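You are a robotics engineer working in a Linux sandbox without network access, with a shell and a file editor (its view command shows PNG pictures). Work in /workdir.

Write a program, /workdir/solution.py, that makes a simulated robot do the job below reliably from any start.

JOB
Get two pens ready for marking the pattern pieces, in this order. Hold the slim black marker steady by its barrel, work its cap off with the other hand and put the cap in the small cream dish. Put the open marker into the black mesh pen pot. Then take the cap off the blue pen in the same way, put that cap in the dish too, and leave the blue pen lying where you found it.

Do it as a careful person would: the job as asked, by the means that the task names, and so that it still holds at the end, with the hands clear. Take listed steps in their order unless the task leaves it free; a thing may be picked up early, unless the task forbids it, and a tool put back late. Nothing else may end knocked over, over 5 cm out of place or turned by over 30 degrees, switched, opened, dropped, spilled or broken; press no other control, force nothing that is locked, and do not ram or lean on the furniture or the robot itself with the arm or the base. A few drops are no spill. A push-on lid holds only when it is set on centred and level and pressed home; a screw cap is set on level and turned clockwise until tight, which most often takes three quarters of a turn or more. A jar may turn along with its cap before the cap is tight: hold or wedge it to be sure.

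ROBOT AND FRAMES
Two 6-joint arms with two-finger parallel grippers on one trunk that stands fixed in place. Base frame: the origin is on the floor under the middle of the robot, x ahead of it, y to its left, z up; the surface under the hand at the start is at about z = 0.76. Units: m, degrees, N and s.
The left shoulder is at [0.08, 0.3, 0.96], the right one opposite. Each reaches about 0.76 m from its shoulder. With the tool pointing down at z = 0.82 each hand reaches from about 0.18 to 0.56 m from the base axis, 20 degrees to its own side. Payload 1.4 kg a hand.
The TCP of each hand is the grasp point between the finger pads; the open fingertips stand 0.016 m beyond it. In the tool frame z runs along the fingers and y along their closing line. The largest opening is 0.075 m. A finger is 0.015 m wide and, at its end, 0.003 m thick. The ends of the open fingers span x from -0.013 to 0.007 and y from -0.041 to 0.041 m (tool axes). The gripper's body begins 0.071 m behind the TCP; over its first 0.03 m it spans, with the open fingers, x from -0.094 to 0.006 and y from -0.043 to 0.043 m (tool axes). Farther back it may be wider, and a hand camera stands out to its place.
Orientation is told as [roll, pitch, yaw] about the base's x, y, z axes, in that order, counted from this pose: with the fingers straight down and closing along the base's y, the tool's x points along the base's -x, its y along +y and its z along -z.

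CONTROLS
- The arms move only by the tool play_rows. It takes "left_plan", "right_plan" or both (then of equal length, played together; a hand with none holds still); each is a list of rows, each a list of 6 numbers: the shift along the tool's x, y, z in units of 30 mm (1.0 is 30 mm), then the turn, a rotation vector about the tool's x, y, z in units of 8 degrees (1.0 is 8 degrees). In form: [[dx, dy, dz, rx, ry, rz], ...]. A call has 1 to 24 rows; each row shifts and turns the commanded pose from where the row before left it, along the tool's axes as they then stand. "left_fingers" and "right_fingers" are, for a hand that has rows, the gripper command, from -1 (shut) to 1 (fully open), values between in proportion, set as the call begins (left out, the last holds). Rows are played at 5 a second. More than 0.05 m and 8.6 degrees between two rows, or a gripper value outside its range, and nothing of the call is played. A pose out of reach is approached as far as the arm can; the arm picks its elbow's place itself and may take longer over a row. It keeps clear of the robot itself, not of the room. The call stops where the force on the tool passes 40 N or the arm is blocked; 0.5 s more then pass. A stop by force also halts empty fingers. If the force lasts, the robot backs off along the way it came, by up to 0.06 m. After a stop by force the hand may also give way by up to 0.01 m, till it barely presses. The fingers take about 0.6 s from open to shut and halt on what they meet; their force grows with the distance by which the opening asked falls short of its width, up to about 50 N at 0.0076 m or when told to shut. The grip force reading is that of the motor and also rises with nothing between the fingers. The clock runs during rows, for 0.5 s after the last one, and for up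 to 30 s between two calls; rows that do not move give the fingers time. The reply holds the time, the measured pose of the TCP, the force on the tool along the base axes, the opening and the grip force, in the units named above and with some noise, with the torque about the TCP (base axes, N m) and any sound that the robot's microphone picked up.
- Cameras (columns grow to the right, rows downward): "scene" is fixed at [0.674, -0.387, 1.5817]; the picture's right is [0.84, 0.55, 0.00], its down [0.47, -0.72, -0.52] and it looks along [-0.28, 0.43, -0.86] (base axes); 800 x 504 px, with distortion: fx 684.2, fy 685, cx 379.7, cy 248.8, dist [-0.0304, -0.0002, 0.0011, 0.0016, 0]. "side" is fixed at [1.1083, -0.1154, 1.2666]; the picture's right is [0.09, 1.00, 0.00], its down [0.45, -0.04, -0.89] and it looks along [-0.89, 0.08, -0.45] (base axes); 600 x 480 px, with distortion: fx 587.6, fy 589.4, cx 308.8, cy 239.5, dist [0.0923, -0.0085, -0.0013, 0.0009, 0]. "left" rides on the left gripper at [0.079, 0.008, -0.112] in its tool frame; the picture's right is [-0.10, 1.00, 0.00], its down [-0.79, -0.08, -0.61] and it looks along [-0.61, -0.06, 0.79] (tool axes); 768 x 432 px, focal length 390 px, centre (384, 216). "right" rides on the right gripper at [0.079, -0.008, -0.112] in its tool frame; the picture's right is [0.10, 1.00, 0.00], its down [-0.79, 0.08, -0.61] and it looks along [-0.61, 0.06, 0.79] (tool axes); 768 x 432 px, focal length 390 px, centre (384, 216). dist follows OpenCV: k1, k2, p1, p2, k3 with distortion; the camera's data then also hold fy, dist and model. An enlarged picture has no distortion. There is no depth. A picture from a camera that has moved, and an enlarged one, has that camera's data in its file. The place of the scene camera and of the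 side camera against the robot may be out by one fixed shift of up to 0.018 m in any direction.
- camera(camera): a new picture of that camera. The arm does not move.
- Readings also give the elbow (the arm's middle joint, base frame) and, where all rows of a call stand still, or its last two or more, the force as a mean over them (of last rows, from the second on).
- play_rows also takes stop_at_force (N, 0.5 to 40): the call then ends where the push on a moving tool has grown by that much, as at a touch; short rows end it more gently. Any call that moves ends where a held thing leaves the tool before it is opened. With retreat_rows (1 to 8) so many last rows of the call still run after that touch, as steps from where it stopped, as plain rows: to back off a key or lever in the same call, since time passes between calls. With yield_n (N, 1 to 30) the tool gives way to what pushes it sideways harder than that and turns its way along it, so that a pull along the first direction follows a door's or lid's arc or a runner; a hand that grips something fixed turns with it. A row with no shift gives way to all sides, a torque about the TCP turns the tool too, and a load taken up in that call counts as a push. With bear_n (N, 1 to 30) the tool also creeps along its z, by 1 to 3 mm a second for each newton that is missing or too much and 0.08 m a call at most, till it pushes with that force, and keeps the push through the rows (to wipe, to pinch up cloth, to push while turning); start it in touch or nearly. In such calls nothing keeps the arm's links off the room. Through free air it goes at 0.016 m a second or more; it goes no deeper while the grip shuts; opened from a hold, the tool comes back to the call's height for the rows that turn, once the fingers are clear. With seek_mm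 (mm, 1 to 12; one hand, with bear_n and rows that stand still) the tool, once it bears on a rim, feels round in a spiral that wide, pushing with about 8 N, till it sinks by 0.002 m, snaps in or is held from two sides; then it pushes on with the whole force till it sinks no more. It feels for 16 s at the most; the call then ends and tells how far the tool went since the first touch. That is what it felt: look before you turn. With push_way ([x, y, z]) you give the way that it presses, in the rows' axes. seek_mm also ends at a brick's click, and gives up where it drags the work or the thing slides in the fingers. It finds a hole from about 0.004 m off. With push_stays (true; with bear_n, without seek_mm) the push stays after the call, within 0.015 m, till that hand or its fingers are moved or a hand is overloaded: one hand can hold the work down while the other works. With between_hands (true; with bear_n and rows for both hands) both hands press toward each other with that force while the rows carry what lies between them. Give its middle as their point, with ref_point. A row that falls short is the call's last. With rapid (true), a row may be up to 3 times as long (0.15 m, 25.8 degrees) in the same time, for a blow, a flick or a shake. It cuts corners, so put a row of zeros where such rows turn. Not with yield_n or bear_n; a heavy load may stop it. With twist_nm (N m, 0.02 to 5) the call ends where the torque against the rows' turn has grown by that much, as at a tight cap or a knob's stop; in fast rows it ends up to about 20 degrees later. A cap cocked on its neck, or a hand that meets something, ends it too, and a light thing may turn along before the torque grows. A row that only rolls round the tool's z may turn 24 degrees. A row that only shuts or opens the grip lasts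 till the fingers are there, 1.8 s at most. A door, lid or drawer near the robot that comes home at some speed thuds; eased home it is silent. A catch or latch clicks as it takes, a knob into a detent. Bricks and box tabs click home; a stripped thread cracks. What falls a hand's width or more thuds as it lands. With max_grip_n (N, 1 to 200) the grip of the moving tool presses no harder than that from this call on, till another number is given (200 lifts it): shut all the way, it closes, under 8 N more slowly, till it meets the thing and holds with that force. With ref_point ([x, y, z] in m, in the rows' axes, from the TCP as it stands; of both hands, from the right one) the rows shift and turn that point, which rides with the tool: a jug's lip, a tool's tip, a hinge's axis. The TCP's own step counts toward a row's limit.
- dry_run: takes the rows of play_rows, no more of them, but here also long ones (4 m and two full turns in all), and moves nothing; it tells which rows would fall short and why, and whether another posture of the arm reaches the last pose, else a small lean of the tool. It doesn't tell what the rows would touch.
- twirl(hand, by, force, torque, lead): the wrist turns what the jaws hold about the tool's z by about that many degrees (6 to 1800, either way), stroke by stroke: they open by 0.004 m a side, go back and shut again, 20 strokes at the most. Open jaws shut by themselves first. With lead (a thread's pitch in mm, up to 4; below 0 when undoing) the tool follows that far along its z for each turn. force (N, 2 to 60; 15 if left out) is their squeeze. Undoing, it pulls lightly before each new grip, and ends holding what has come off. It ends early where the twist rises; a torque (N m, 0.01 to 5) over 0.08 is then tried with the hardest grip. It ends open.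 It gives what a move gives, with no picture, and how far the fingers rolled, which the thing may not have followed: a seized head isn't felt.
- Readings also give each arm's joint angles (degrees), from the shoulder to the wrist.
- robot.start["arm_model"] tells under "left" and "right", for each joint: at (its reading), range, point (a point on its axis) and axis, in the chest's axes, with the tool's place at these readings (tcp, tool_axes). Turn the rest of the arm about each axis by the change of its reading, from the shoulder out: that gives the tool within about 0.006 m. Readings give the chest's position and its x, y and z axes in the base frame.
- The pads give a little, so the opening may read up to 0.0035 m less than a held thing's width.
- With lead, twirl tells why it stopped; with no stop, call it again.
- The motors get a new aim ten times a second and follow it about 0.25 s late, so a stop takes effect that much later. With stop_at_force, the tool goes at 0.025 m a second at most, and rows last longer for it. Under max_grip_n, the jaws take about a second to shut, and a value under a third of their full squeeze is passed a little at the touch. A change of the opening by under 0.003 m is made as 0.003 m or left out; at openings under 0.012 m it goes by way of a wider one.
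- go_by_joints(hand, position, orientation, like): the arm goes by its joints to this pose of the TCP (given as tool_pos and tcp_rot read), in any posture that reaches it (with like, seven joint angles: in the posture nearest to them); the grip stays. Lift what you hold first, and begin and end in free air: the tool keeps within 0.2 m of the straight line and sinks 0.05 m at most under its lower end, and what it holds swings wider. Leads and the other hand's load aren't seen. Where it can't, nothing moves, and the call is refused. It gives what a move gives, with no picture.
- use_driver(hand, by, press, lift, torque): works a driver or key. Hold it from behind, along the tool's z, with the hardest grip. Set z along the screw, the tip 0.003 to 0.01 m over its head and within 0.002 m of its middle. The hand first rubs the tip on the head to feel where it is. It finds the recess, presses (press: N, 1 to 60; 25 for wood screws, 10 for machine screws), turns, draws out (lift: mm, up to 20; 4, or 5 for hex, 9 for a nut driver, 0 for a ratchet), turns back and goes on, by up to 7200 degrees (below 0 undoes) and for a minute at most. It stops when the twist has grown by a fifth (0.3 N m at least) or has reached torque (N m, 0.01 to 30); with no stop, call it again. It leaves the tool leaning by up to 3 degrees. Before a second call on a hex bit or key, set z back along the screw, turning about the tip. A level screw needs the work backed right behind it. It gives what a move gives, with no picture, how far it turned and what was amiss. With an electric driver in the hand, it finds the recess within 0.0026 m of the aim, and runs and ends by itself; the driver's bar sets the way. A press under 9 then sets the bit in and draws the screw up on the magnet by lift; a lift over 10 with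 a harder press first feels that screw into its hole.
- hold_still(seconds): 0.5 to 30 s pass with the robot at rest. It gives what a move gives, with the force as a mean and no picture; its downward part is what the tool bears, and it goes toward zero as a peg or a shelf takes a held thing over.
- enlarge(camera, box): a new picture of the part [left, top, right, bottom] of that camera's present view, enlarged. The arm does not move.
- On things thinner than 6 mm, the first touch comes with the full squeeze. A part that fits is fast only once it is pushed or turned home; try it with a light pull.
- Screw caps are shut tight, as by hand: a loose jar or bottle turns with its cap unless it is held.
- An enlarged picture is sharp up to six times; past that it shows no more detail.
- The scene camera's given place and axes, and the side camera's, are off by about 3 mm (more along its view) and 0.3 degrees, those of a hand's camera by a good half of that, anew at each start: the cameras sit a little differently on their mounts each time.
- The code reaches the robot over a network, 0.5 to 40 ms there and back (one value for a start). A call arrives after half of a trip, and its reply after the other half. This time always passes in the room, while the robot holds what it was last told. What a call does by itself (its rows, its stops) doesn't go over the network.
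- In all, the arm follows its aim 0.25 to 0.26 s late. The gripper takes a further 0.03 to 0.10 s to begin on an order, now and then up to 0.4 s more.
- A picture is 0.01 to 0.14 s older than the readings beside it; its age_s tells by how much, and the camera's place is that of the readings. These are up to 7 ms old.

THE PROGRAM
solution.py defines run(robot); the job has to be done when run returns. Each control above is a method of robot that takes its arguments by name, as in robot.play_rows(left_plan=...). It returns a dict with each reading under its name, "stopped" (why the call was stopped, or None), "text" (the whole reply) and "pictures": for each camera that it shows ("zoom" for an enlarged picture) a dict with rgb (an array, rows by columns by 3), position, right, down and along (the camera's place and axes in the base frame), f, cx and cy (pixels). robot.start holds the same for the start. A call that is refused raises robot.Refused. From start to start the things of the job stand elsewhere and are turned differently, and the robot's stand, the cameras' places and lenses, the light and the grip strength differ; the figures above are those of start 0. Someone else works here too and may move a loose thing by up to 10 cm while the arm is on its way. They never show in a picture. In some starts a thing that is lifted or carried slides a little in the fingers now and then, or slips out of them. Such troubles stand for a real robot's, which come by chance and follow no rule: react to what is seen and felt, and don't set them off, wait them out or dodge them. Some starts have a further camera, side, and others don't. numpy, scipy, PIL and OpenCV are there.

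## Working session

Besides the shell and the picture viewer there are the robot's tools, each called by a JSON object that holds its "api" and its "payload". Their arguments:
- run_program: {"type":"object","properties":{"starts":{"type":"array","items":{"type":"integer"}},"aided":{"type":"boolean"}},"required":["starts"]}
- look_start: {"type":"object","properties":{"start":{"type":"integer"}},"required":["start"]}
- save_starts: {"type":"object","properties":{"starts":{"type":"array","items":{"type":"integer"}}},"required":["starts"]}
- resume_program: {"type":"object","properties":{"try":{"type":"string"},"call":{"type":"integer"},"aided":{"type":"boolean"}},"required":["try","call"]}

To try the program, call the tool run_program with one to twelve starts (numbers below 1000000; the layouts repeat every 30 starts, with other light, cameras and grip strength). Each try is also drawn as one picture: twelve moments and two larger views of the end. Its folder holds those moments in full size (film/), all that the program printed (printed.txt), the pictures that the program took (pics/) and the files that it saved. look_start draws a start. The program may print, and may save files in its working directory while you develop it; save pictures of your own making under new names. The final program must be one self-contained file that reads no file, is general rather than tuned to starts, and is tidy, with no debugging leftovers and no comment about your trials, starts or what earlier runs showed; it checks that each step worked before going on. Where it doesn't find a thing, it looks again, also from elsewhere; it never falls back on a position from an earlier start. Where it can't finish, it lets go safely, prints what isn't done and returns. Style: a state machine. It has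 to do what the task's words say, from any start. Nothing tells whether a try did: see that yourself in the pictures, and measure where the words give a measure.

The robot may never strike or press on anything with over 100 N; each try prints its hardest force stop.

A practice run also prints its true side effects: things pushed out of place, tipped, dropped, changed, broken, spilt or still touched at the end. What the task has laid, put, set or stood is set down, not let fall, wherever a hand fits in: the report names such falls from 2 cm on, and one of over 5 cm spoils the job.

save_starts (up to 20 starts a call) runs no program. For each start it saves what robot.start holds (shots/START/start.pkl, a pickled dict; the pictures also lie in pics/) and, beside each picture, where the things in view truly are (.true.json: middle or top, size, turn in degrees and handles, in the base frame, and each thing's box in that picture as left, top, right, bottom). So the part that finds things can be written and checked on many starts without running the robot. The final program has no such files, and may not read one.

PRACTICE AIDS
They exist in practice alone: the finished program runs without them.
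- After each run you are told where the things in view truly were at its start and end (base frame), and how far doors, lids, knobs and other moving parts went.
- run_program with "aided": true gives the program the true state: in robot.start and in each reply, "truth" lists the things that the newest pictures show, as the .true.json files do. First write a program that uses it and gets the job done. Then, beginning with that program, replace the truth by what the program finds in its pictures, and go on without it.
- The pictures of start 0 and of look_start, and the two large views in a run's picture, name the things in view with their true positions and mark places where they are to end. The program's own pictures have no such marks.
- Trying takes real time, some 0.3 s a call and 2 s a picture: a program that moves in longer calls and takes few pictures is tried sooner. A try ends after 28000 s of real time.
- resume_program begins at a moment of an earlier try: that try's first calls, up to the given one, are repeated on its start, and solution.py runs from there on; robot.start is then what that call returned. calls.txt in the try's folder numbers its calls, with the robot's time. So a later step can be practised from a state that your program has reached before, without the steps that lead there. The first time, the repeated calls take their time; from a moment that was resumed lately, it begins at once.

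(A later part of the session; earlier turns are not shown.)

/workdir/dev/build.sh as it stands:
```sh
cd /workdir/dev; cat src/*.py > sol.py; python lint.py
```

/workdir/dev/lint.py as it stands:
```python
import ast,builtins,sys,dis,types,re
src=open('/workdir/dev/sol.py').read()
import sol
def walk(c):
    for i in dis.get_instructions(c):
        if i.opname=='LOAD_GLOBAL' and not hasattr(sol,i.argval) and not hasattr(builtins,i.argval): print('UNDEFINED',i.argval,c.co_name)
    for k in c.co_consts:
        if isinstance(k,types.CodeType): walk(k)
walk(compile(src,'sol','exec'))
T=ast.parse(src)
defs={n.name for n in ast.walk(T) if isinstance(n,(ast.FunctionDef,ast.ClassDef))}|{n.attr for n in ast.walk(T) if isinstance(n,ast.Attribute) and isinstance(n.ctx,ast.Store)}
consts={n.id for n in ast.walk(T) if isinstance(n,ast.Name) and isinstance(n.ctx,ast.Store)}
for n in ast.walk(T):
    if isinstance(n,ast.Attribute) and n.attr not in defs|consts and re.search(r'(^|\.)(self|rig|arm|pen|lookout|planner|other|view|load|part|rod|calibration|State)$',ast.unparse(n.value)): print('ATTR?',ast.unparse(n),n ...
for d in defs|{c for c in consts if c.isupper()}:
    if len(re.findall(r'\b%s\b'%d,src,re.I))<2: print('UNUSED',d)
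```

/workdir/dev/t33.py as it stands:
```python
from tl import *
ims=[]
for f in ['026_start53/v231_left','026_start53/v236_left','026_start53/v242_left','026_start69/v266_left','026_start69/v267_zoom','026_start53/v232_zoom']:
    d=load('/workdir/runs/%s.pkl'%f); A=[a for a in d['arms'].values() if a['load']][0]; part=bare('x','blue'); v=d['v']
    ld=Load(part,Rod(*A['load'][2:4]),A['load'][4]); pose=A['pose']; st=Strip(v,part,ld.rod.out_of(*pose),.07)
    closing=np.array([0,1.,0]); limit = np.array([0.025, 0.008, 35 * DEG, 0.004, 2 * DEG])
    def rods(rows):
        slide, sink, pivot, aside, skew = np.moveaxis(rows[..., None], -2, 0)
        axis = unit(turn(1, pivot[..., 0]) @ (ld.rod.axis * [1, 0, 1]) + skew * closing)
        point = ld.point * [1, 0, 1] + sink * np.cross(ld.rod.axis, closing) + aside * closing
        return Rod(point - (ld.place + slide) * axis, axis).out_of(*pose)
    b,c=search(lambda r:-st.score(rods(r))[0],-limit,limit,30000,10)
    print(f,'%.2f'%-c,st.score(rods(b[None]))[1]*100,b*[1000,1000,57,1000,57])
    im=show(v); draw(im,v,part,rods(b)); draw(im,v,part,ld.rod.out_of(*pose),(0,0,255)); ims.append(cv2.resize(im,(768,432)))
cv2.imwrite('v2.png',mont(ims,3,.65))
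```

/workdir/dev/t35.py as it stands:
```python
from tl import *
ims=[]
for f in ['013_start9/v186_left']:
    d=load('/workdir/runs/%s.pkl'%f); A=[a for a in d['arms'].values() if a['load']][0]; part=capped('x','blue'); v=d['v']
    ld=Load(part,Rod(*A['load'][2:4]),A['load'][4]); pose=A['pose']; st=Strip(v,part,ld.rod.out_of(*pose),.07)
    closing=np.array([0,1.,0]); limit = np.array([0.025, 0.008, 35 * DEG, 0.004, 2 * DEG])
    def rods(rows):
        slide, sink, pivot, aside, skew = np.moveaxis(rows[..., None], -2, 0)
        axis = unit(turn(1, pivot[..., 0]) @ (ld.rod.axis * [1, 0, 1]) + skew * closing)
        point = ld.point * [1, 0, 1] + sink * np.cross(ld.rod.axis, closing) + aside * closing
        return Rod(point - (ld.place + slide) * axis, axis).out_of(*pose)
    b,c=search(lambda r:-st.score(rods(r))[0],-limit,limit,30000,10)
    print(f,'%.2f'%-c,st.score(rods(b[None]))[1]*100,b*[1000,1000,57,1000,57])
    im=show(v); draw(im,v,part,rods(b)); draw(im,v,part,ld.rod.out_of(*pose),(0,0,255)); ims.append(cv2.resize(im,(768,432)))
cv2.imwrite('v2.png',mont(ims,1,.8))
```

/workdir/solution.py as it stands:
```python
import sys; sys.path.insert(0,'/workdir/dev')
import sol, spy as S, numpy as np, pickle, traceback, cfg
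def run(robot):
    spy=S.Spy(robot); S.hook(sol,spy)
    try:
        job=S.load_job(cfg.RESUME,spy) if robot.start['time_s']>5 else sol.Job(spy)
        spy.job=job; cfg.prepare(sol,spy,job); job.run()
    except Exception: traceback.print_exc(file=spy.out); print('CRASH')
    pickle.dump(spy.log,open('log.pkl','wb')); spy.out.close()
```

{"api": "run_program", "payload": {"starts": [53,69,71], "aided": true}}

```text
start 53: the program ran to its end; ended at 416 s after 259 calls; force stops 0; side effects: none; picture: runs/027_start53/film.png
truly, at the start (base frame, m): pattern marker middle [0.622, 0.152, 0.766], turned -135.0 degrees; button dish middle [0.45, 0.096, 0.776], turned 110.0 degrees; pen pot middle [0.606, -0.029, 0.809], turned -106.0 degrees; blue fabric pen middle [0.548, -0.113, 0.766], turned -135.0 degrees; pen cap middle [0.579, 0.191, 0.766], turned -135.0 degrees; red fabric pen middle [0.621, -0.209, 0.766], turned -128.0 degrees; pen cap middle [0.587, -0.156, 0.766], turned -135.0 degrees; pen cap middle [0.665, -0.247, 0.766], turned -128.0 degrees; heat dial middle [0.241, -0.576, 0.836], turned to 0.0 degrees (shut 0.0, open 270.0); steam iron middle [0.247, -0.578, 0.829], turned 164.0 degrees; pocket welt piece middle [0.707, -0.17, 0.761], its own corners [[0.679, -0.071, 0.76], [0.608, -0.141, 0.76], [0.735, -0.269, 0.761], [0.806, -0.198, 0.76]], 100% lying open; interfacing offcut middle [0.579, -0.599, 0.766], its own corners [[0.573, -0.562, 0.766], [0.519, -0.618, 0.767], [0.595, -0.625, 0.766], [0.655, -0.61, 0.766]], 100% lying open
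truly, at the end (base frame, m): pattern marker middle [0.626, 0.022, 0.82], turned -99.0 degrees; button dish middle [0.45, 0.096, 0.776], turned 110.0 degrees; pen pot middle [0.633, 0.024, 0.809], turned -106.0 degrees; blue fabric pen middle [0.547, -0.105, 0.765], turned -138.0 degrees; pen cap middle [0.452, 0.106, 0.773], turned -102.0 degrees; red fabric pen middle [0.621, -0.209, 0.766], turned -128.0 degrees; pen cap middle [0.449, 0.081, 0.773], turned -98.0 degrees; pen cap middle [0.665, -0.247, 0.766], turned -128.0 degrees; heat dial middle [0.241, -0.576, 0.836], turned to 0.0 degrees (shut 0.0, open 270.0); steam iron middle [0.247, -0.578, 0.829], turned 164.0 degrees; pocket welt piece middle [0.707, -0.17, 0.761], its own corners [[0.679, -0.071, 0.76], [0.608, -0.141, 0.76], [0.735, -0.269, 0.761], [0.806, -0.198, 0.76]], 100% lying open; interfacing offcut middle [0.579, -0.599, 0.766], its own corners [[0.573, -0.562, 0.766], [0.519, -0.618, 0.767], [0.595, -0.625, 0.766], [0.655, -0.61, 0.766]], 100% lying open
truly, parts that move: heat dial turns from 0 (shut) to 270 (open) degrees: 0 at the start, 0 to 0 on the way, 0 at the end; spray button slides from 0 (shut) to 5 (open) mm: -0 at the start, -0 to -0 on the way, -0 at the end; steam slider slides from 0 (shut) to 10 (open) mm: 0 at the start, 0 to 0 on the way, 0 at the end; fill flap turns from 0 (shut) to 120 (open) degrees: -0 at the start, -0 to -0 on the way, -0 at the end; steam shot button slides from 0 (shut) to 5 (open) mm: -0 at the start, -0 to -0 on the way, -0 at the end
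Setback in JOIN_HANDS: the free hand cannot get at the pen
The job is done.

start 69: the program ran to its end; ended at 482 s after 291 calls; force stops 0; side effects: none; picture: runs/027_start69/film.png
truly, at the start (base frame, m): pattern marker middle [0.622, 0.152, 0.766], turned -135.0 degrees; button dish middle [0.42, 0.058, 0.776], turned -103.0 degrees; pen pot middle [0.573, -0.019, 0.809], turned 47.0 degrees; blue fabric pen middle [0.548, -0.113, 0.766], turned -135.0 degrees; pen cap middle [0.579, 0.191, 0.766], turned -135.0 degrees; pen cap middle [0.587, -0.156, 0.766], turned -135.0 degrees; red fabric pen middle [0.621, -0.209, 0.766], turned -128.0 degrees; pen cap middle [0.665, -0.247, 0.766], turned -128.0 degrees; spray button middle [0.282, -0.579, 0.877], slid to -0.0 (shut 0.0, open 0.005); steam slider middle [0.301, -0.588, 0.866], slid to 0.0 (shut 0.0, open 0.01); fill flap middle [0.318, -0.598, 0.857], turned to -0.0 degrees (shut 0.0, open 120.0); heat dial middle [0.241, -0.576, 0.836], turned to 0.0 degrees (shut 0.0, open 270.0); steam iron middle [0.247, -0.578, 0.829], turned 164.0 degrees; pocket welt piece middle [0.707, -0.17, 0.761], its own corners [[0.679, -0.071, 0.76], [0.608, -0.141, 0.76], [0.735, -0.269, 0.761], [0.806, -0.198, 0.76]], 100% lying open; interfacing offcut middle [0.579, -0.599, 0.766], its own corners [[0.573, -0.562, 0.766], [0.519, -0.618, 0.767], [0.595, -0.625, 0.766], [0.655, -0.61, 0.766]], 100% lying open
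truly, at the end (base frame, m): pattern marker middle [0.643, 0.004, 0.82], turned -88.0 degrees; button dish middle [0.42, 0.058, 0.776], turned -103.0 degrees; pen pot middle [0.646, 0.004, 0.809], turned 48.0 degrees; blue fabric pen middle [0.549, -0.106, 0.765], turned -138.0 degrees; red fabric pen middle [0.621, -0.209, 0.766], turned -128.0 degrees; pen cap middle [0.423, 0.067, 0.773], turned -104.0 degrees; pen cap middle [0.419, 0.042, 0.773], turned 51.0 degrees; pen cap middle [0.665, -0.247, 0.766], turned -128.0 degrees; spray button middle [0.282, -0.579, 0.877], slid to -0.0 (shut 0.0, open 0.005); steam slider middle [0.301, -0.588, 0.866], slid to 0.0 (shut 0.0, open 0.01); fill flap middle [0.318, -0.598, 0.857], turned to -0.0 degrees (shut 0.0, open 120.0); heat dial middle [0.241, -0.576, 0.836], turned to 0.0 degrees (shut 0.0, open 270.0); steam iron middle [0.247, -0.578, 0.829], turned 164.0 degrees; pocket welt piece middle [0.707, -0.17, 0.761], its own corners [[0.679, -0.071, 0.76], [0.608, -0.141, 0.76], [0.735, -0.269, 0.761], [0.806, -0.198, 0.76]], 100% lying open; interfacing offcut middle [0.579, -0.599, 0.766], its own corners [[0.573, -0.562, 0.766], [0.519, -0.618, 0.767], [0.595, -0.625, 0.766], [0.655, -0.61, 0.766]], 100% lying open
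truly, parts that move: spray button slides from 0 (shut) to 5 (open) mm: -0 at the start, -0 to -0 on the way, -0 at the end; steam slider slides from 0 (shut) to 10 (open) mm: 0 at the start, 0 to 0 on the way, 0 at the end; fill flap turns from 0 (shut) to 120 (open) degrees: -0 at the start, -0 to -0 on the way, -0 at the end; heat dial turns from 0 (shut) to 270 (open) degrees: 0 at the start, 0 to 0 on the way, 0 at the end
Setback in JOIN_HANDS: the free hand cannot get at the pen
Setback in FETCH_PEN: a move ended early: stopped in row 7 (left hand): the held thing left the tool; the commanded pose is now the measured one
Setback in JOIN_HANDS: the free hand cannot get at the pen
The job is done.

start 71: the program ran to its end; ended at 506 s after 315 calls; force stops 0; side effects: none; picture: runs/027_start71/film.png
truly, at the start (base frame, m): pattern marker middle [0.587, 0.116, 0.766], turned -135.0 degrees; button dish middle [0.41, 0.041, 0.776], turned 124.0 degrees; pen pot middle [0.569, 0.014, 0.809], turned 125.0 degrees; blue fabric pen middle [0.512, -0.149, 0.766], turned -135.0 degrees; pen cap middle [0.551, -0.191, 0.766], turned -135.0 degrees; red fabric pen middle [0.586, -0.245, 0.766], turned -128.0 degrees; pen cap middle [0.544, 0.155, 0.766], turned -135.0 degrees; pen cap middle [0.629, -0.283, 0.766], turned -128.0 degrees; pocket welt piece middle [0.672, -0.205, 0.761], its own corners [[0.644, -0.106, 0.76], [0.573, -0.177, 0.76], [0.7, -0.304, 0.761], [0.771, -0.233, 0.76]], 100% lying open; heat dial middle [0.205, -0.612, 0.836], turned to 0.0 degrees (shut 0.0, open 270.0); steam iron middle [0.212, -0.614, 0.829], turned 164.0 degrees; interfacing offcut middle [0.544, -0.634, 0.766], its own corners [[0.537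, -0.597, 0.766], [0.483, -0.653, 0.767], [0.559, -0.661, 0.766], [0.619, -0.645, 0.766]], 100% lying open
truly, at the end (base frame, m): pattern marker middle [0.582, -0.001, 0.827], turned 66.0 degrees; button dish middle [0.41, 0.043, 0.776], turned 124.0 degrees; pen pot middle [0.564, 0.007, 0.809], turned 125.0 degrees; blue fabric pen middle [0.521, -0.137, 0.765], turned -137.0 degrees; red fabric pen middle [0.586, -0.245, 0.766], turned -128.0 degrees; pen cap middle [0.629, -0.283, 0.766], turned -128.0 degrees; pen cap middle [0.411, 0.055, 0.773], turned -109.0 degrees; pocket welt piece middle [0.672, -0.205, 0.761], its own corners [[0.644, -0.106, 0.76], [0.573, -0.177, 0.76], [0.7, -0.304, 0.761], [0.771, -0.233, 0.76]], 100% lying open; pen cap middle [0.412, 0.022, 0.773], turned -93.0 degrees; heat dial middle [0.205, -0.612, 0.836], turned to 0.0 degrees (shut 0.0, open 270.0); steam iron middle [0.212, -0.614, 0.829], turned 164.0 degrees; interfacing offcut middle [0.544, -0.634, 0.766], its own corners [[0.537, -0.597, 0.766], [0.483, -0.653, 0.767], [0.559, -0.661, 0.766], [0.619, -0.645, 0.766]], 100% lying open
truly, parts that move: heat dial turns from 0 (shut) to 270 (open) degrees: 0 at the start, 0 to 0 on the way, 0 at the end; spray button slides from 0 (shut) to 5 (open) mm: -0 at the start, -0 to -0 on the way, -0 at the end; steam slider slides from 0 (shut) to 10 (open) mm: 0 at the start, 0 to 0 on the way, 0 at the end; fill flap turns from 0 (shut) to 120 (open) degrees: -0 at the start, -0 to -0 on the way, -0 at the end; steam shot button slides from 0 (shut) to 5 (open) mm: -0 at the start, -0 to -0 on the way, -0 at the end
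Setback in JOIN_HANDS: the free hand cannot get at the pen
Setback in POT_BARREL: a move ended early: stopped in row 2 (right hand): the arm was blocked; the commanded pose is now the measured one
Setback in JOIN_HANDS: the free hand cannot get at the pen
The job is done.
```

```bash
cd /workdir; for d in runs/027_*; do echo $d; grep -A6 "spoil" $d/dbg.txt | grep "held\|MOVED\|STOP" | cut -c1-100; grep "MOVED\|STOP" $d/dbg.txt | cut -c1-100; done
```

```text
runs/027_start53
[74]   held slide 3.3 pivot 18.6 err [-0.8 -0.4  2. ]
[80]   held slide 1.0 pivot 0.4 err [ 0.2 -1.2  0.1]
[130]   held slide -2.1 pivot -19.5 err [3.5 1.  0.8]
[137]   held slide 1.1 pivot 0.2 err [4.2 1.3 2.6]
[184]   held None err [-0.1  2.8  8.2]
[189]   held slide -4.0 pivot 18.8 err [ 0.2  2.1 -1.6]
[195]   held slide -0.2 pivot 0.2 err [ 0.8  2.8 -1. ]
[237]   held slide -6.0 pivot 19.7 err [ 0.4 -0.8  0.3]
[12] MOVED pen pot [25. 54.  0.] -1.0
runs/027_start69
[73]   held slide 2.1 pivot 19.8 err [-1.4 -0.   1.2]
[79]   held slide 2.1 pivot 0.6 err [ 0.8  0.5 -0.3]
[127]   held slide -3.7 pivot -19.0 err [0.7 0.5 2. ]
[134]   held slide 1.9 pivot 0.7 err [ 2.8 -0.2  2.6]
[211]   held slide -6.1 pivot 18.4 err [-1.7 -2.6 -0.1]
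[217]   held slide -1.0 pivot 0.6 err [-0.5 -2.  -1.2]
[269]   held slide -7.4 pivot 18.2 err [ 0.4 -0.5  0.7]
[12] MOVED pen pot [73. 23.  0.] 1.0
[172] STOP stopped in row 7 (left hand): the held thing left the tool; the commanded pose is now the
[178] MOVED blue fabric pen [ 4. 11.  0.] 3.0
runs/027_start71
[69]   held None err [-0.8 -1.5 21.8]
[74]   held slide 3.7 pivot 18.7 err [ 0.  -2.   3.4]
[130]   held slide 0.1 pivot 3.4 err [-4.5  0.7 18.2]
[133] STOP stopped in row 2 (right hand): the arm was blocked; the commanded pose is now the measure
[138] MOVED pen pot [-6. -8.  0.] 0.0
[218]   held None err [ 0.5  2.5 10.1]
[223]   held slide -2.2 pivot 19.7 err [-1.6  1.5  1.7]
[291]   held slide -4.4 pivot 16.8 err [-2.2 -1.1  1.2]
[133] STOP stopped in row 2 (right hand): the arm was blocked; the commanded pose is now the measure
[138] MOVED pen pot [-6. -8.  0.] 0.0
```

```bash
cd /workdir/dev; sed -e "s/^for f in \[.*/for f in ['027_start71\/v128_left','027_start71\/v129_zoom']:/" -e "s/'blue'/'black'/" -e "s/mont(ims,3,.65)/mont(ims,2,.8)/" t33.py > t35.py; python t35.py; awk '/== POT_BARREL/{f=1} f' ../runs/027_start71/dbg.txt | cut -c1-110 | head -18
```

```text
027_start71/v128_left 0.58 [67.5] [ 4.5  4.2  4.7  1.1 -1.6]
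027_start71/v129_zoom 0.65 [82.5] [-21.1   3.1 -20.9  -2.9  -1.9]
[118] == POT_BARREL 178s
[123]   held slide -1.4 pivot -3.0 err [-1.1 -1.5  1.6]
[123] PRINT spoil open black marker
[130]   held slide 0.1 pivot 3.4 err [-4.5  0.7 18.2]
[133] STOP stopped in row 2 (right hand): the arm was blocked; the commanded pose is now the measured one  0.0
[134] PRINT Setback in POT_BARREL: a move ended early: stopped in row 2 (right hand): the arm was blocked; the
[134] == RECOVER 216s
[138] MOVED pen pot [-6. -8.  0.] 0.0
[139] == POT_BARREL 222s
[144]   held None err [-3.6  0.6 19.4]
[150]   held None err [-3.5  0.3 19.6]
[155]   held slide 0.9 pivot -24.3 err [ 5.4 -1.2  2.1]
[162]   held slide 1.8 pivot -1.4 err [ 4.8 -0.5  3.5]
[168]   let go open black marker ends z [142.2   9.9]
[177]   find open black marker 0.82 [-157.3   -1.6   61.4]
[179]   in pot 8.6
[179] == FETCH_PEN 287s
[180]   find blue pen 2.20 [-1.2  0.7 -0.1]
```

View /workdir/dev/v2.png

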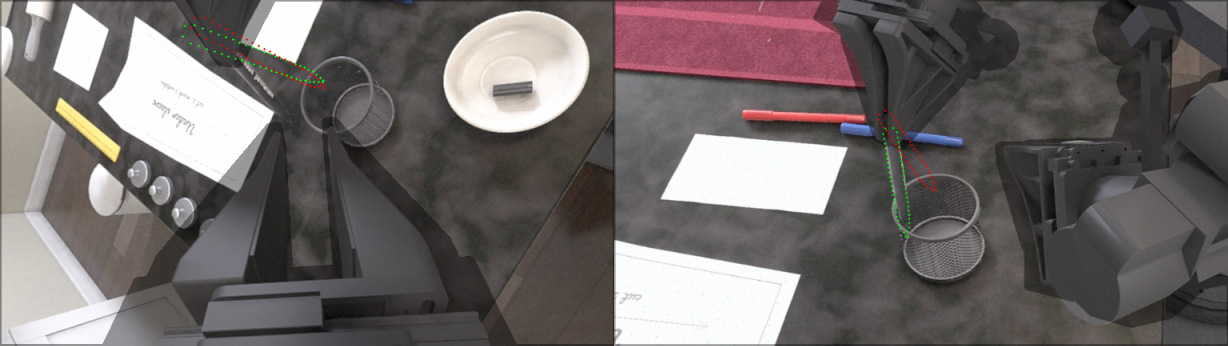

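```bash
cd /workdir; sh dev/build.sh; cp dev/sol.py solution.py; cp solution.py dev/final_v2.py; md5sum solution.py
```

```text
3e8a355d7d6a600f82adf3e2ee3f0cef  solution.py
```

{"api": "run_program", "payload": {"starts": [25,26,27,28,29]}}

```text
start 25: the program ran to its end; ended at 424 s after 286 calls; force stops 0; side effects: none; picture: runs/028_start25/film.png
truly, at the start (base frame, m): pattern marker middle [0.587, 0.116, 0.766], turned -135.0 degrees; button dish middle [0.492, 0.04, 0.776], turned 96.0 degrees; pen pot middle [0.595, -0.074, 0.809], turned -99.0 degrees; blue fabric pen middle [0.512, -0.149, 0.766], turned -135.0 degrees; pen cap middle [0.551, -0.191, 0.766], turned -135.0 degrees; red fabric pen middle [0.586, -0.245, 0.766], turned -128.0 degrees; pen cap middle [0.544, 0.155, 0.766], turned -135.0 degrees; pen cap middle [0.629, -0.283, 0.766], turned -128.0 degrees; pocket welt piece middle [0.672, -0.205, 0.761], its own corners [[0.644, -0.106, 0.76], [0.573, -0.177, 0.76], [0.7, -0.304, 0.761], [0.771, -0.233, 0.76]], 100% lying open; heat dial middle [0.205, -0.612, 0.836], turned to 0.0 degrees (shut 0.0, open 270.0); steam iron middle [0.212, -0.614, 0.829], turned 164.0 degrees; interfacing offcut middle [0.544, -0.634, 0.766], its own corners [[0.537, -0.597, 0.766], [0.483, -0.653, 0.767], [0.559, -0.661, 0.766], [0.619, -0.645, 0.766]], 100% lying open
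truly, at the end (base frame, m): pattern marker middle [0.59, -0.073, 0.82], turned 12.0 degrees; button dish middle [0.492, 0.042, 0.776], turned 96.0 degrees; pen pot middle [0.596, -0.073, 0.809], turned -99.0 degrees; blue fabric pen middle [0.517, -0.141, 0.765], turned -137.0 degrees; red fabric pen middle [0.586, -0.245, 0.766], turned -128.0 degrees; pen cap middle [0.629, -0.283, 0.766], turned -128.0 degrees; pen cap middle [0.494, 0.051, 0.773], turned 75.0 degrees; pocket welt piece middle [0.672, -0.205, 0.761], its own corners [[0.644, -0.106, 0.76], [0.573, -0.177, 0.76], [0.7, -0.304, 0.761], [0.771, -0.233, 0.76]], 100% lying open; pen cap middle [0.5, 0.019, 0.773], turned -75.0 degrees; heat dial middle [0.205, -0.612, 0.836], turned to 0.0 degrees (shut 0.0, open 270.0); interfacing offcut middle [0.544, -0.634, 0.766], its own corners [[0.537, -0.597, 0.766], [0.483, -0.653, 0.767], [0.559, -0.661, 0.766], [0.619, -0.645, 0.766]], 100% lying open; steam iron middle [0.212, -0.614, 0.829], turned 164.0 degrees
truly, parts that move: heat dial turns from 0 (shut) to 270 (open) degrees: 0 at the start, 0 to 0 on the way, 0 at the end; self clean button slides from 0 (shut) to 2 (open) mm: -0 at the start, -0 to -0 on the way, -0 at the end; spray button slides from 0 (shut) to 5 (open) mm: -0 at the start, -0 to -0 on the way, -0 at the end; steam slider slides from 0 (shut) to 10 (open) mm: 0 at the start, 0 to 0 on the way, 0 at the end; fill flap turns from 0 (shut) to 120 (open) degrees: -0 at the start, -0 to -0 on the way, -0 at the end
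Setback in JOIN_HANDS: a move ended early: stopped in row 6 (left hand): the held thing left the tool; the commanded pose is now the measured one
The job is done.

start 26: the program ran to its end; ended at 444 s after 307 calls; force stops 0; side effects: none; picture: runs/028_start26/film.png
truly, at the start (base frame, m): pattern marker middle [0.433, 0.097, 0.766], turned -90.0 degrees; button dish middle [0.329, -0.114, 0.776], turned -57.0 degrees; pen pot middle [0.532, -0.023, 0.809], turned -130.0 degrees; blue fabric pen middle [0.567, -0.143, 0.766], turned -90.0 degrees; pen cap middle [0.375, 0.095, 0.766], turned -90.0 degrees; pattern weight middle [0.64, 0.285, 0.775], turned -90.0 degrees; pen cap middle [0.625, -0.145, 0.766], turned -90.0 degrees; red fabric pen middle [0.687, -0.159, 0.766], turned -83.0 degrees; pattern weight middle [0.715, 0.287, 0.775], turned -70.0 degrees; pen cap middle [0.745, -0.155, 0.766], turned -83.0 degrees; pattern weight middle [0.79, 0.283, 0.775], turned -50.0 degrees; pocket welt piece middle [0.72, -0.07, 0.761], its own corners [[0.63, -0.02, 0.76], [0.63, -0.12, 0.76], [0.81, -0.12, 0.761], [0.81, -0.02, 0.76]], 100% lying open
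truly, at the end (base frame, m): pattern marker middle [0.538, -0.023, 0.82], turned -128.0 degrees; button dish middle [0.328, -0.114, 0.776], turned -56.0 degrees; pen pot middle [0.532, -0.023, 0.809], turned -130.0 degrees; blue fabric pen middle [0.575, -0.136, 0.765], turned 88.0 degrees; pen cap middle [0.346, -0.126, 0.773], turned 119.0 degrees; pen cap middle [0.327, -0.101, 0.773], turned -31.0 degrees; pattern weight middle [0.64, 0.285, 0.775], turned -90.0 degrees; red fabric pen middle [0.687, -0.159, 0.766], turned -83.0 degrees; pattern weight middle [0.715, 0.287, 0.775], turned -70.0 degrees; pen cap middle [0.745, -0.155, 0.766], turned -83.0 degrees; pocket welt piece middle [0.72, -0.07, 0.761], its own corners [[0.63, -0.02, 0.76], [0.63, -0.12, 0.76], [0.81, -0.12, 0.761], [0.81, -0.02, 0.76]], 100% lying open; pattern weight middle [0.79, 0.283, 0.775], turned -50.0 degrees
Setback in FETCH_PEN: a move ended early: stopped in row 6 (right hand): the held thing left the tool; the commanded pose is now the measured one
Setback in DISH_CAP: no clear way for the left arm
Setback in DISH_CAP: no clear way for the left arm
Setback in DISH_CAP: no clear way for the left arm
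Setback in DISH_CAP: no clear way for the left arm
Setback in DISH_CAP: no clear way for the left arm
The job is done.

start 27: the program ran to its end; ended at 458 s after 281 calls; force stops 0; side effects: none; picture: runs/028_start27/film.png
truly, at the start (base frame, m): pattern marker middle [0.657, 0.116, 0.766], turned -135.0 degrees; button dish middle [0.509, 0.065, 0.776], turned 127.0 degrees; pen pot middle [0.617, -0.06, 0.809], turned 56.0 degrees; blue fabric pen middle [0.583, -0.149, 0.766], turned -135.0 degrees; pen cap middle [0.622, -0.191, 0.766], turned -135.0 degrees; red fabric pen middle [0.656, -0.245, 0.766], turned -128.0 degrees; pen cap middle [0.615, 0.155, 0.766], turned -135.0 degrees; pen cap middle [0.7, -0.283, 0.766], turned -128.0 degrees; steam iron middle [0.283, -0.614, 0.829], turned 164.0 degrees; pocket welt piece middle [0.742, -0.205, 0.761], its own corners [[0.714, -0.106, 0.76], [0.644, -0.177, 0.76], [0.771, -0.304, 0.761], [0.841, -0.233, 0.76]], 100% lying open; interfacing offcut middle [0.614, -0.634, 0.766], its own corners [[0.608, -0.597, 0.766], [0.554, -0.653, 0.767], [0.63, -0.661, 0.766], [0.69, -0.645, 0.766]], 100% lying open
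truly, at the end (base frame, m): pattern marker middle [0.614, -0.063, 0.82], turned 7.0 degrees; button dish middle [0.512, 0.067, 0.776], turned 127.0 degrees; pen pot middle [0.618, -0.06, 0.809], turned 56.0 degrees; blue fabric pen middle [0.58, -0.158, 0.765], turned -138.0 degrees; red fabric pen middle [0.656, -0.245, 0.766], turned -128.0 degrees; pen cap middle [0.513, 0.076, 0.773], turned -105.0 degrees; pen cap middle [0.5, 0.053, 0.773], turned 45.0 degrees; pen cap middle [0.7, -0.283, 0.766], turned -128.0 degrees; steam iron middle [0.283, -0.614, 0.829], turned 164.0 degrees; pocket welt piece middle [0.742, -0.205, 0.761], its own corners [[0.714, -0.106, 0.76], [0.644, -0.177, 0.76], [0.771, -0.304, 0.761], [0.841, -0.233, 0.76]], 100% lying open; interfacing offcut middle [0.614, -0.634, 0.766], its own corners [[0.608, -0.597, 0.766], [0.554, -0.653, 0.767], [0.63, -0.661, 0.766], [0.69, -0.645, 0.766]], 100% lying open
truly, parts that move: heat dial turns from 0 (shut) to 270 (open) degrees: 0 at the start, 0 to 0 on the way, 0 at the end
Setback in RETURN_BARREL: no clear way for the left arm
The job is done.

start 28: the program ran to its end; ended at 377 s after 238 calls; force stops 0; side effects: none; picture: runs/028_start28/film.png
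truly, at the start (base frame, m): pattern marker middle [0.551, 0.081, 0.766], turned -135.0 degrees; button dish middle [0.404, 0.025, 0.776], turned -47.0 degrees; pen pot middle [0.55, -0.124, 0.809], turned -140.0 degrees; blue fabric pen middle [0.477, -0.184, 0.766], turned -135.0 degrees; pen cap middle [0.516, -0.227, 0.766], turned -135.0 degrees; red fabric pen middle [0.55, -0.28, 0.766], turned -128.0 degrees; pen cap middle [0.594, -0.318, 0.766], turned -128.0 degrees; pen cap middle [0.509, 0.12, 0.766], turned -135.0 degrees; pocket welt piece middle [0.636, -0.24, 0.761], its own corners [[0.608, -0.142, 0.76], [0.538, -0.212, 0.76], [0.665, -0.339, 0.761], [0.735, -0.269, 0.76]], 100% lying open; steam slider middle [0.23, -0.659, 0.866], slid to 0.0 (shut 0.0, open 0.01); spray button middle [0.211, -0.65, 0.877], slid to -0.0 (shut 0.0, open 0.005); fill flap middle [0.247, -0.669, 0.857], turned to -0.0 degrees (shut 0.0, open 120.0); interfacing offcut middle [0.508, -0.67, 0.766], its own corners [[0.502, -0.633, 0.766], [0.448, -0.688, 0.767], [0.524, -0.696, 0.766], [0.584, -0.68, 0.766]], 100% lying open; steam shot button middle [0.207, -0.666, 0.877], slid to -0.0 (shut 0.0, open 0.005); heat dial middle [0.17, -0.647, 0.836], turned to 0.0 degrees (shut 0.0, open 270.0); steam iron middle [0.177, -0.649, 0.829], turned 164.0 degrees
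truly, at the end (base frame, m): pattern marker middle [0.555, -0.124, 0.82], turned 131.0 degrees; button dish middle [0.404, 0.026, 0.776], turned -47.0 degrees; pen pot middle [0.55, -0.124, 0.809], turned -140.0 degrees; blue fabric pen middle [0.486, -0.179, 0.765], turned -137.0 degrees; red fabric pen middle [0.55, -0.28, 0.766], turned -128.0 degrees; pen cap middle [0.594, -0.318, 0.766], turned -128.0 degrees; pen cap middle [0.408, 0.035, 0.773], turned -109.0 degrees; pocket welt piece middle [0.636, -0.24, 0.761], its own corners [[0.608, -0.142, 0.76], [0.538, -0.212, 0.76], [0.665, -0.339, 0.761], [0.735, -0.269, 0.76]], 100% lying open; pen cap middle [0.407, 0.002, 0.773], turned 85.0 degrees; steam slider middle [0.23, -0.659, 0.866], slid to 0.0 (shut 0.0, open 0.01); spray button middle [0.211, -0.65, 0.877], slid to -0.0 (shut 0.0, open 0.005); fill flap middle [0.247, -0.669, 0.857], turned to -0.0 degrees (shut 0.0, open 120.0); interfacing offcut middle [0.508, -0.67, 0.766], its own corners [[0.502, -0.633, 0.766], [0.448, -0.688, 0.767], [0.524, -0.696, 0.766], [0.584, -0.68, 0.766]], 100% lying open; steam shot button middle [0.207, -0.666, 0.877], slid to -0.0 (shut 0.0, open 0.005); heat dial middle [0.17, -0.647, 0.836], turned to 0.0 degrees (shut 0.0, open 270.0); steam iron middle [0.177, -0.649, 0.829], turned 164.0 degrees
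truly, parts that move: steam slider slides from 0 (shut) to 10 (open) mm: 0 at the start, 0 to 0 on the way, 0 at the end; spray button slides from 0 (shut) to 5 (open) mm: -0 at the start, -0 to -0 on the way, -0 at the end; fill flap turns from 0 (shut) to 120 (open) degrees: -0 at the start, -0 to -0 on the way, -0 at the end; steam shot button slides from 0 (shut) to 5 (open) mm: -0 at the start, -0 to -0 on the way, -0 at the end; heat dial turns from 0 (shut) to 270 (open) degrees: 0 at the start, 0 to 0 on the way, 0 at the end; self clean button slides from 0 (shut) to 2 (open) mm: -0 at the start, -0 to -0 on the way, -0 at the end
The job is done.

start 29: the program ran to its end; ended at 375 s after 243 calls; force stops 0; side effects: none; picture: runs/028_start29/film.png
truly, at the start (base frame, m): pattern marker middle [0.587, 0.116, 0.766], turned -135.0 degrees; button dish middle [0.384, 0.023, 0.776], turned 39.0 degrees; pen pot middle [0.561, 0.006, 0.809], turned 68.0 degrees; blue fabric pen middle [0.512, -0.149, 0.766], turned -135.0 degrees; pen cap middle [0.551, -0.191, 0.766], turned -135.0 degrees; red fabric pen middle [0.586, -0.245, 0.766], turned -128.0 degrees; pen cap middle [0.544, 0.155, 0.766], turned -135.0 degrees; pen cap middle [0.629, -0.283, 0.766], turned -128.0 degrees; pocket welt piece middle [0.672, -0.205, 0.761], its own corners [[0.644, -0.106, 0.76], [0.573, -0.177, 0.76], [0.7, -0.304, 0.761], [0.771, -0.233, 0.76]], 100% lying open; steam iron middle [0.212, -0.614, 0.829], turned 164.0 degrees; interfacing offcut middle [0.544, -0.634, 0.766], its own corners [[0.537, -0.597, 0.766], [0.483, -0.653, 0.767], [0.559, -0.661, 0.766], [0.619, -0.645, 0.766]], 100% lying open
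truly, at the end (base frame, m): pattern marker middle [0.544, 0.003, 0.827], turned -112.0 degrees; button dish middle [0.383, 0.023, 0.776], turned 39.0 degrees; pen pot middle [0.562, 0.006, 0.809], turned 68.0 degrees; blue fabric pen middle [0.52, -0.144, 0.765], turned -138.0 degrees; red fabric pen middle [0.586, -0.245, 0.766], turned -128.0 degrees; pen cap middle [0.629, -0.283, 0.766], turned -128.0 degrees; pen cap middle [0.384, 0.033, 0.773], turned 71.0 degrees; pocket welt piece middle [0.672, -0.205, 0.761], its own corners [[0.644, -0.106, 0.76], [0.573, -0.177, 0.76], [0.7, -0.304, 0.761], [0.771, -0.233, 0.76]], 100% lying open; pen cap middle [0.384, 0.004, 0.773], turned -90.0 degrees; heat dial middle [0.205, -0.612, 0.836], turned to 0.0 degrees (shut 0.0, open 270.0); steam iron middle [0.212, -0.614, 0.829], turned 164.0 degrees; interfacing offcut middle [0.544, -0.634, 0.766], its own corners [[0.537, -0.597, 0.766], [0.483, -0.653, 0.767], [0.559, -0.661, 0.766], [0.619, -0.645, 0.766]], 100% lying open
truly, parts that move: heat dial turns from 0 (shut) to 270 (open) degrees: 0 at the start, 0 to 0 on the way, 0 at the end; self clean button slides from 0 (shut) to 2 (open) mm: -0 at the start, -0 to -0 on the way, -0 at the end; spray button slides from 0 (shut) to 5 (open) mm: -0 at the start, -0 to -0 on the way, -0 at the end; steam slider slides from 0 (shut) to 10 (open) mm: 0 at the start, 0 to 0 on the way, 0 at the end; fill flap turns from 0 (shut) to 120 (open) degrees: -0 at the start, -0 to -0 on the way, -0 at the end; steam shot button slides from 0 (shut) to 5 (open) mm: -0 at the start, -0 to -0 on the way, -0 at the end
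The job is done.
```

```bash
cd /workdir; md5sum solution.py dev/sol.py dev/final_v2.py; wc -l solution.py; ls dev/src; ls runs | tail -12
```

```text
3e8a355d7d6a600f82adf3e2ee3f0cef  solution.py
3e8a355d7d6a600f82adf3e2ee3f0cef  dev/sol.py
3e8a355d7d6a600f82adf3e2ee3f0cef  dev/final_v2.py
2227 solution.py
a_head.py
b_arm.py
c_view.py
d_calib.py
e_find.py
f_rig.py
g_plan.py
h_look.py
i_job.py
026_start67
026_start68
026_start69
026_start70
027_start53
027_start69
027_start71
028_start25
028_start26
028_start27
028_start28
028_start29
```

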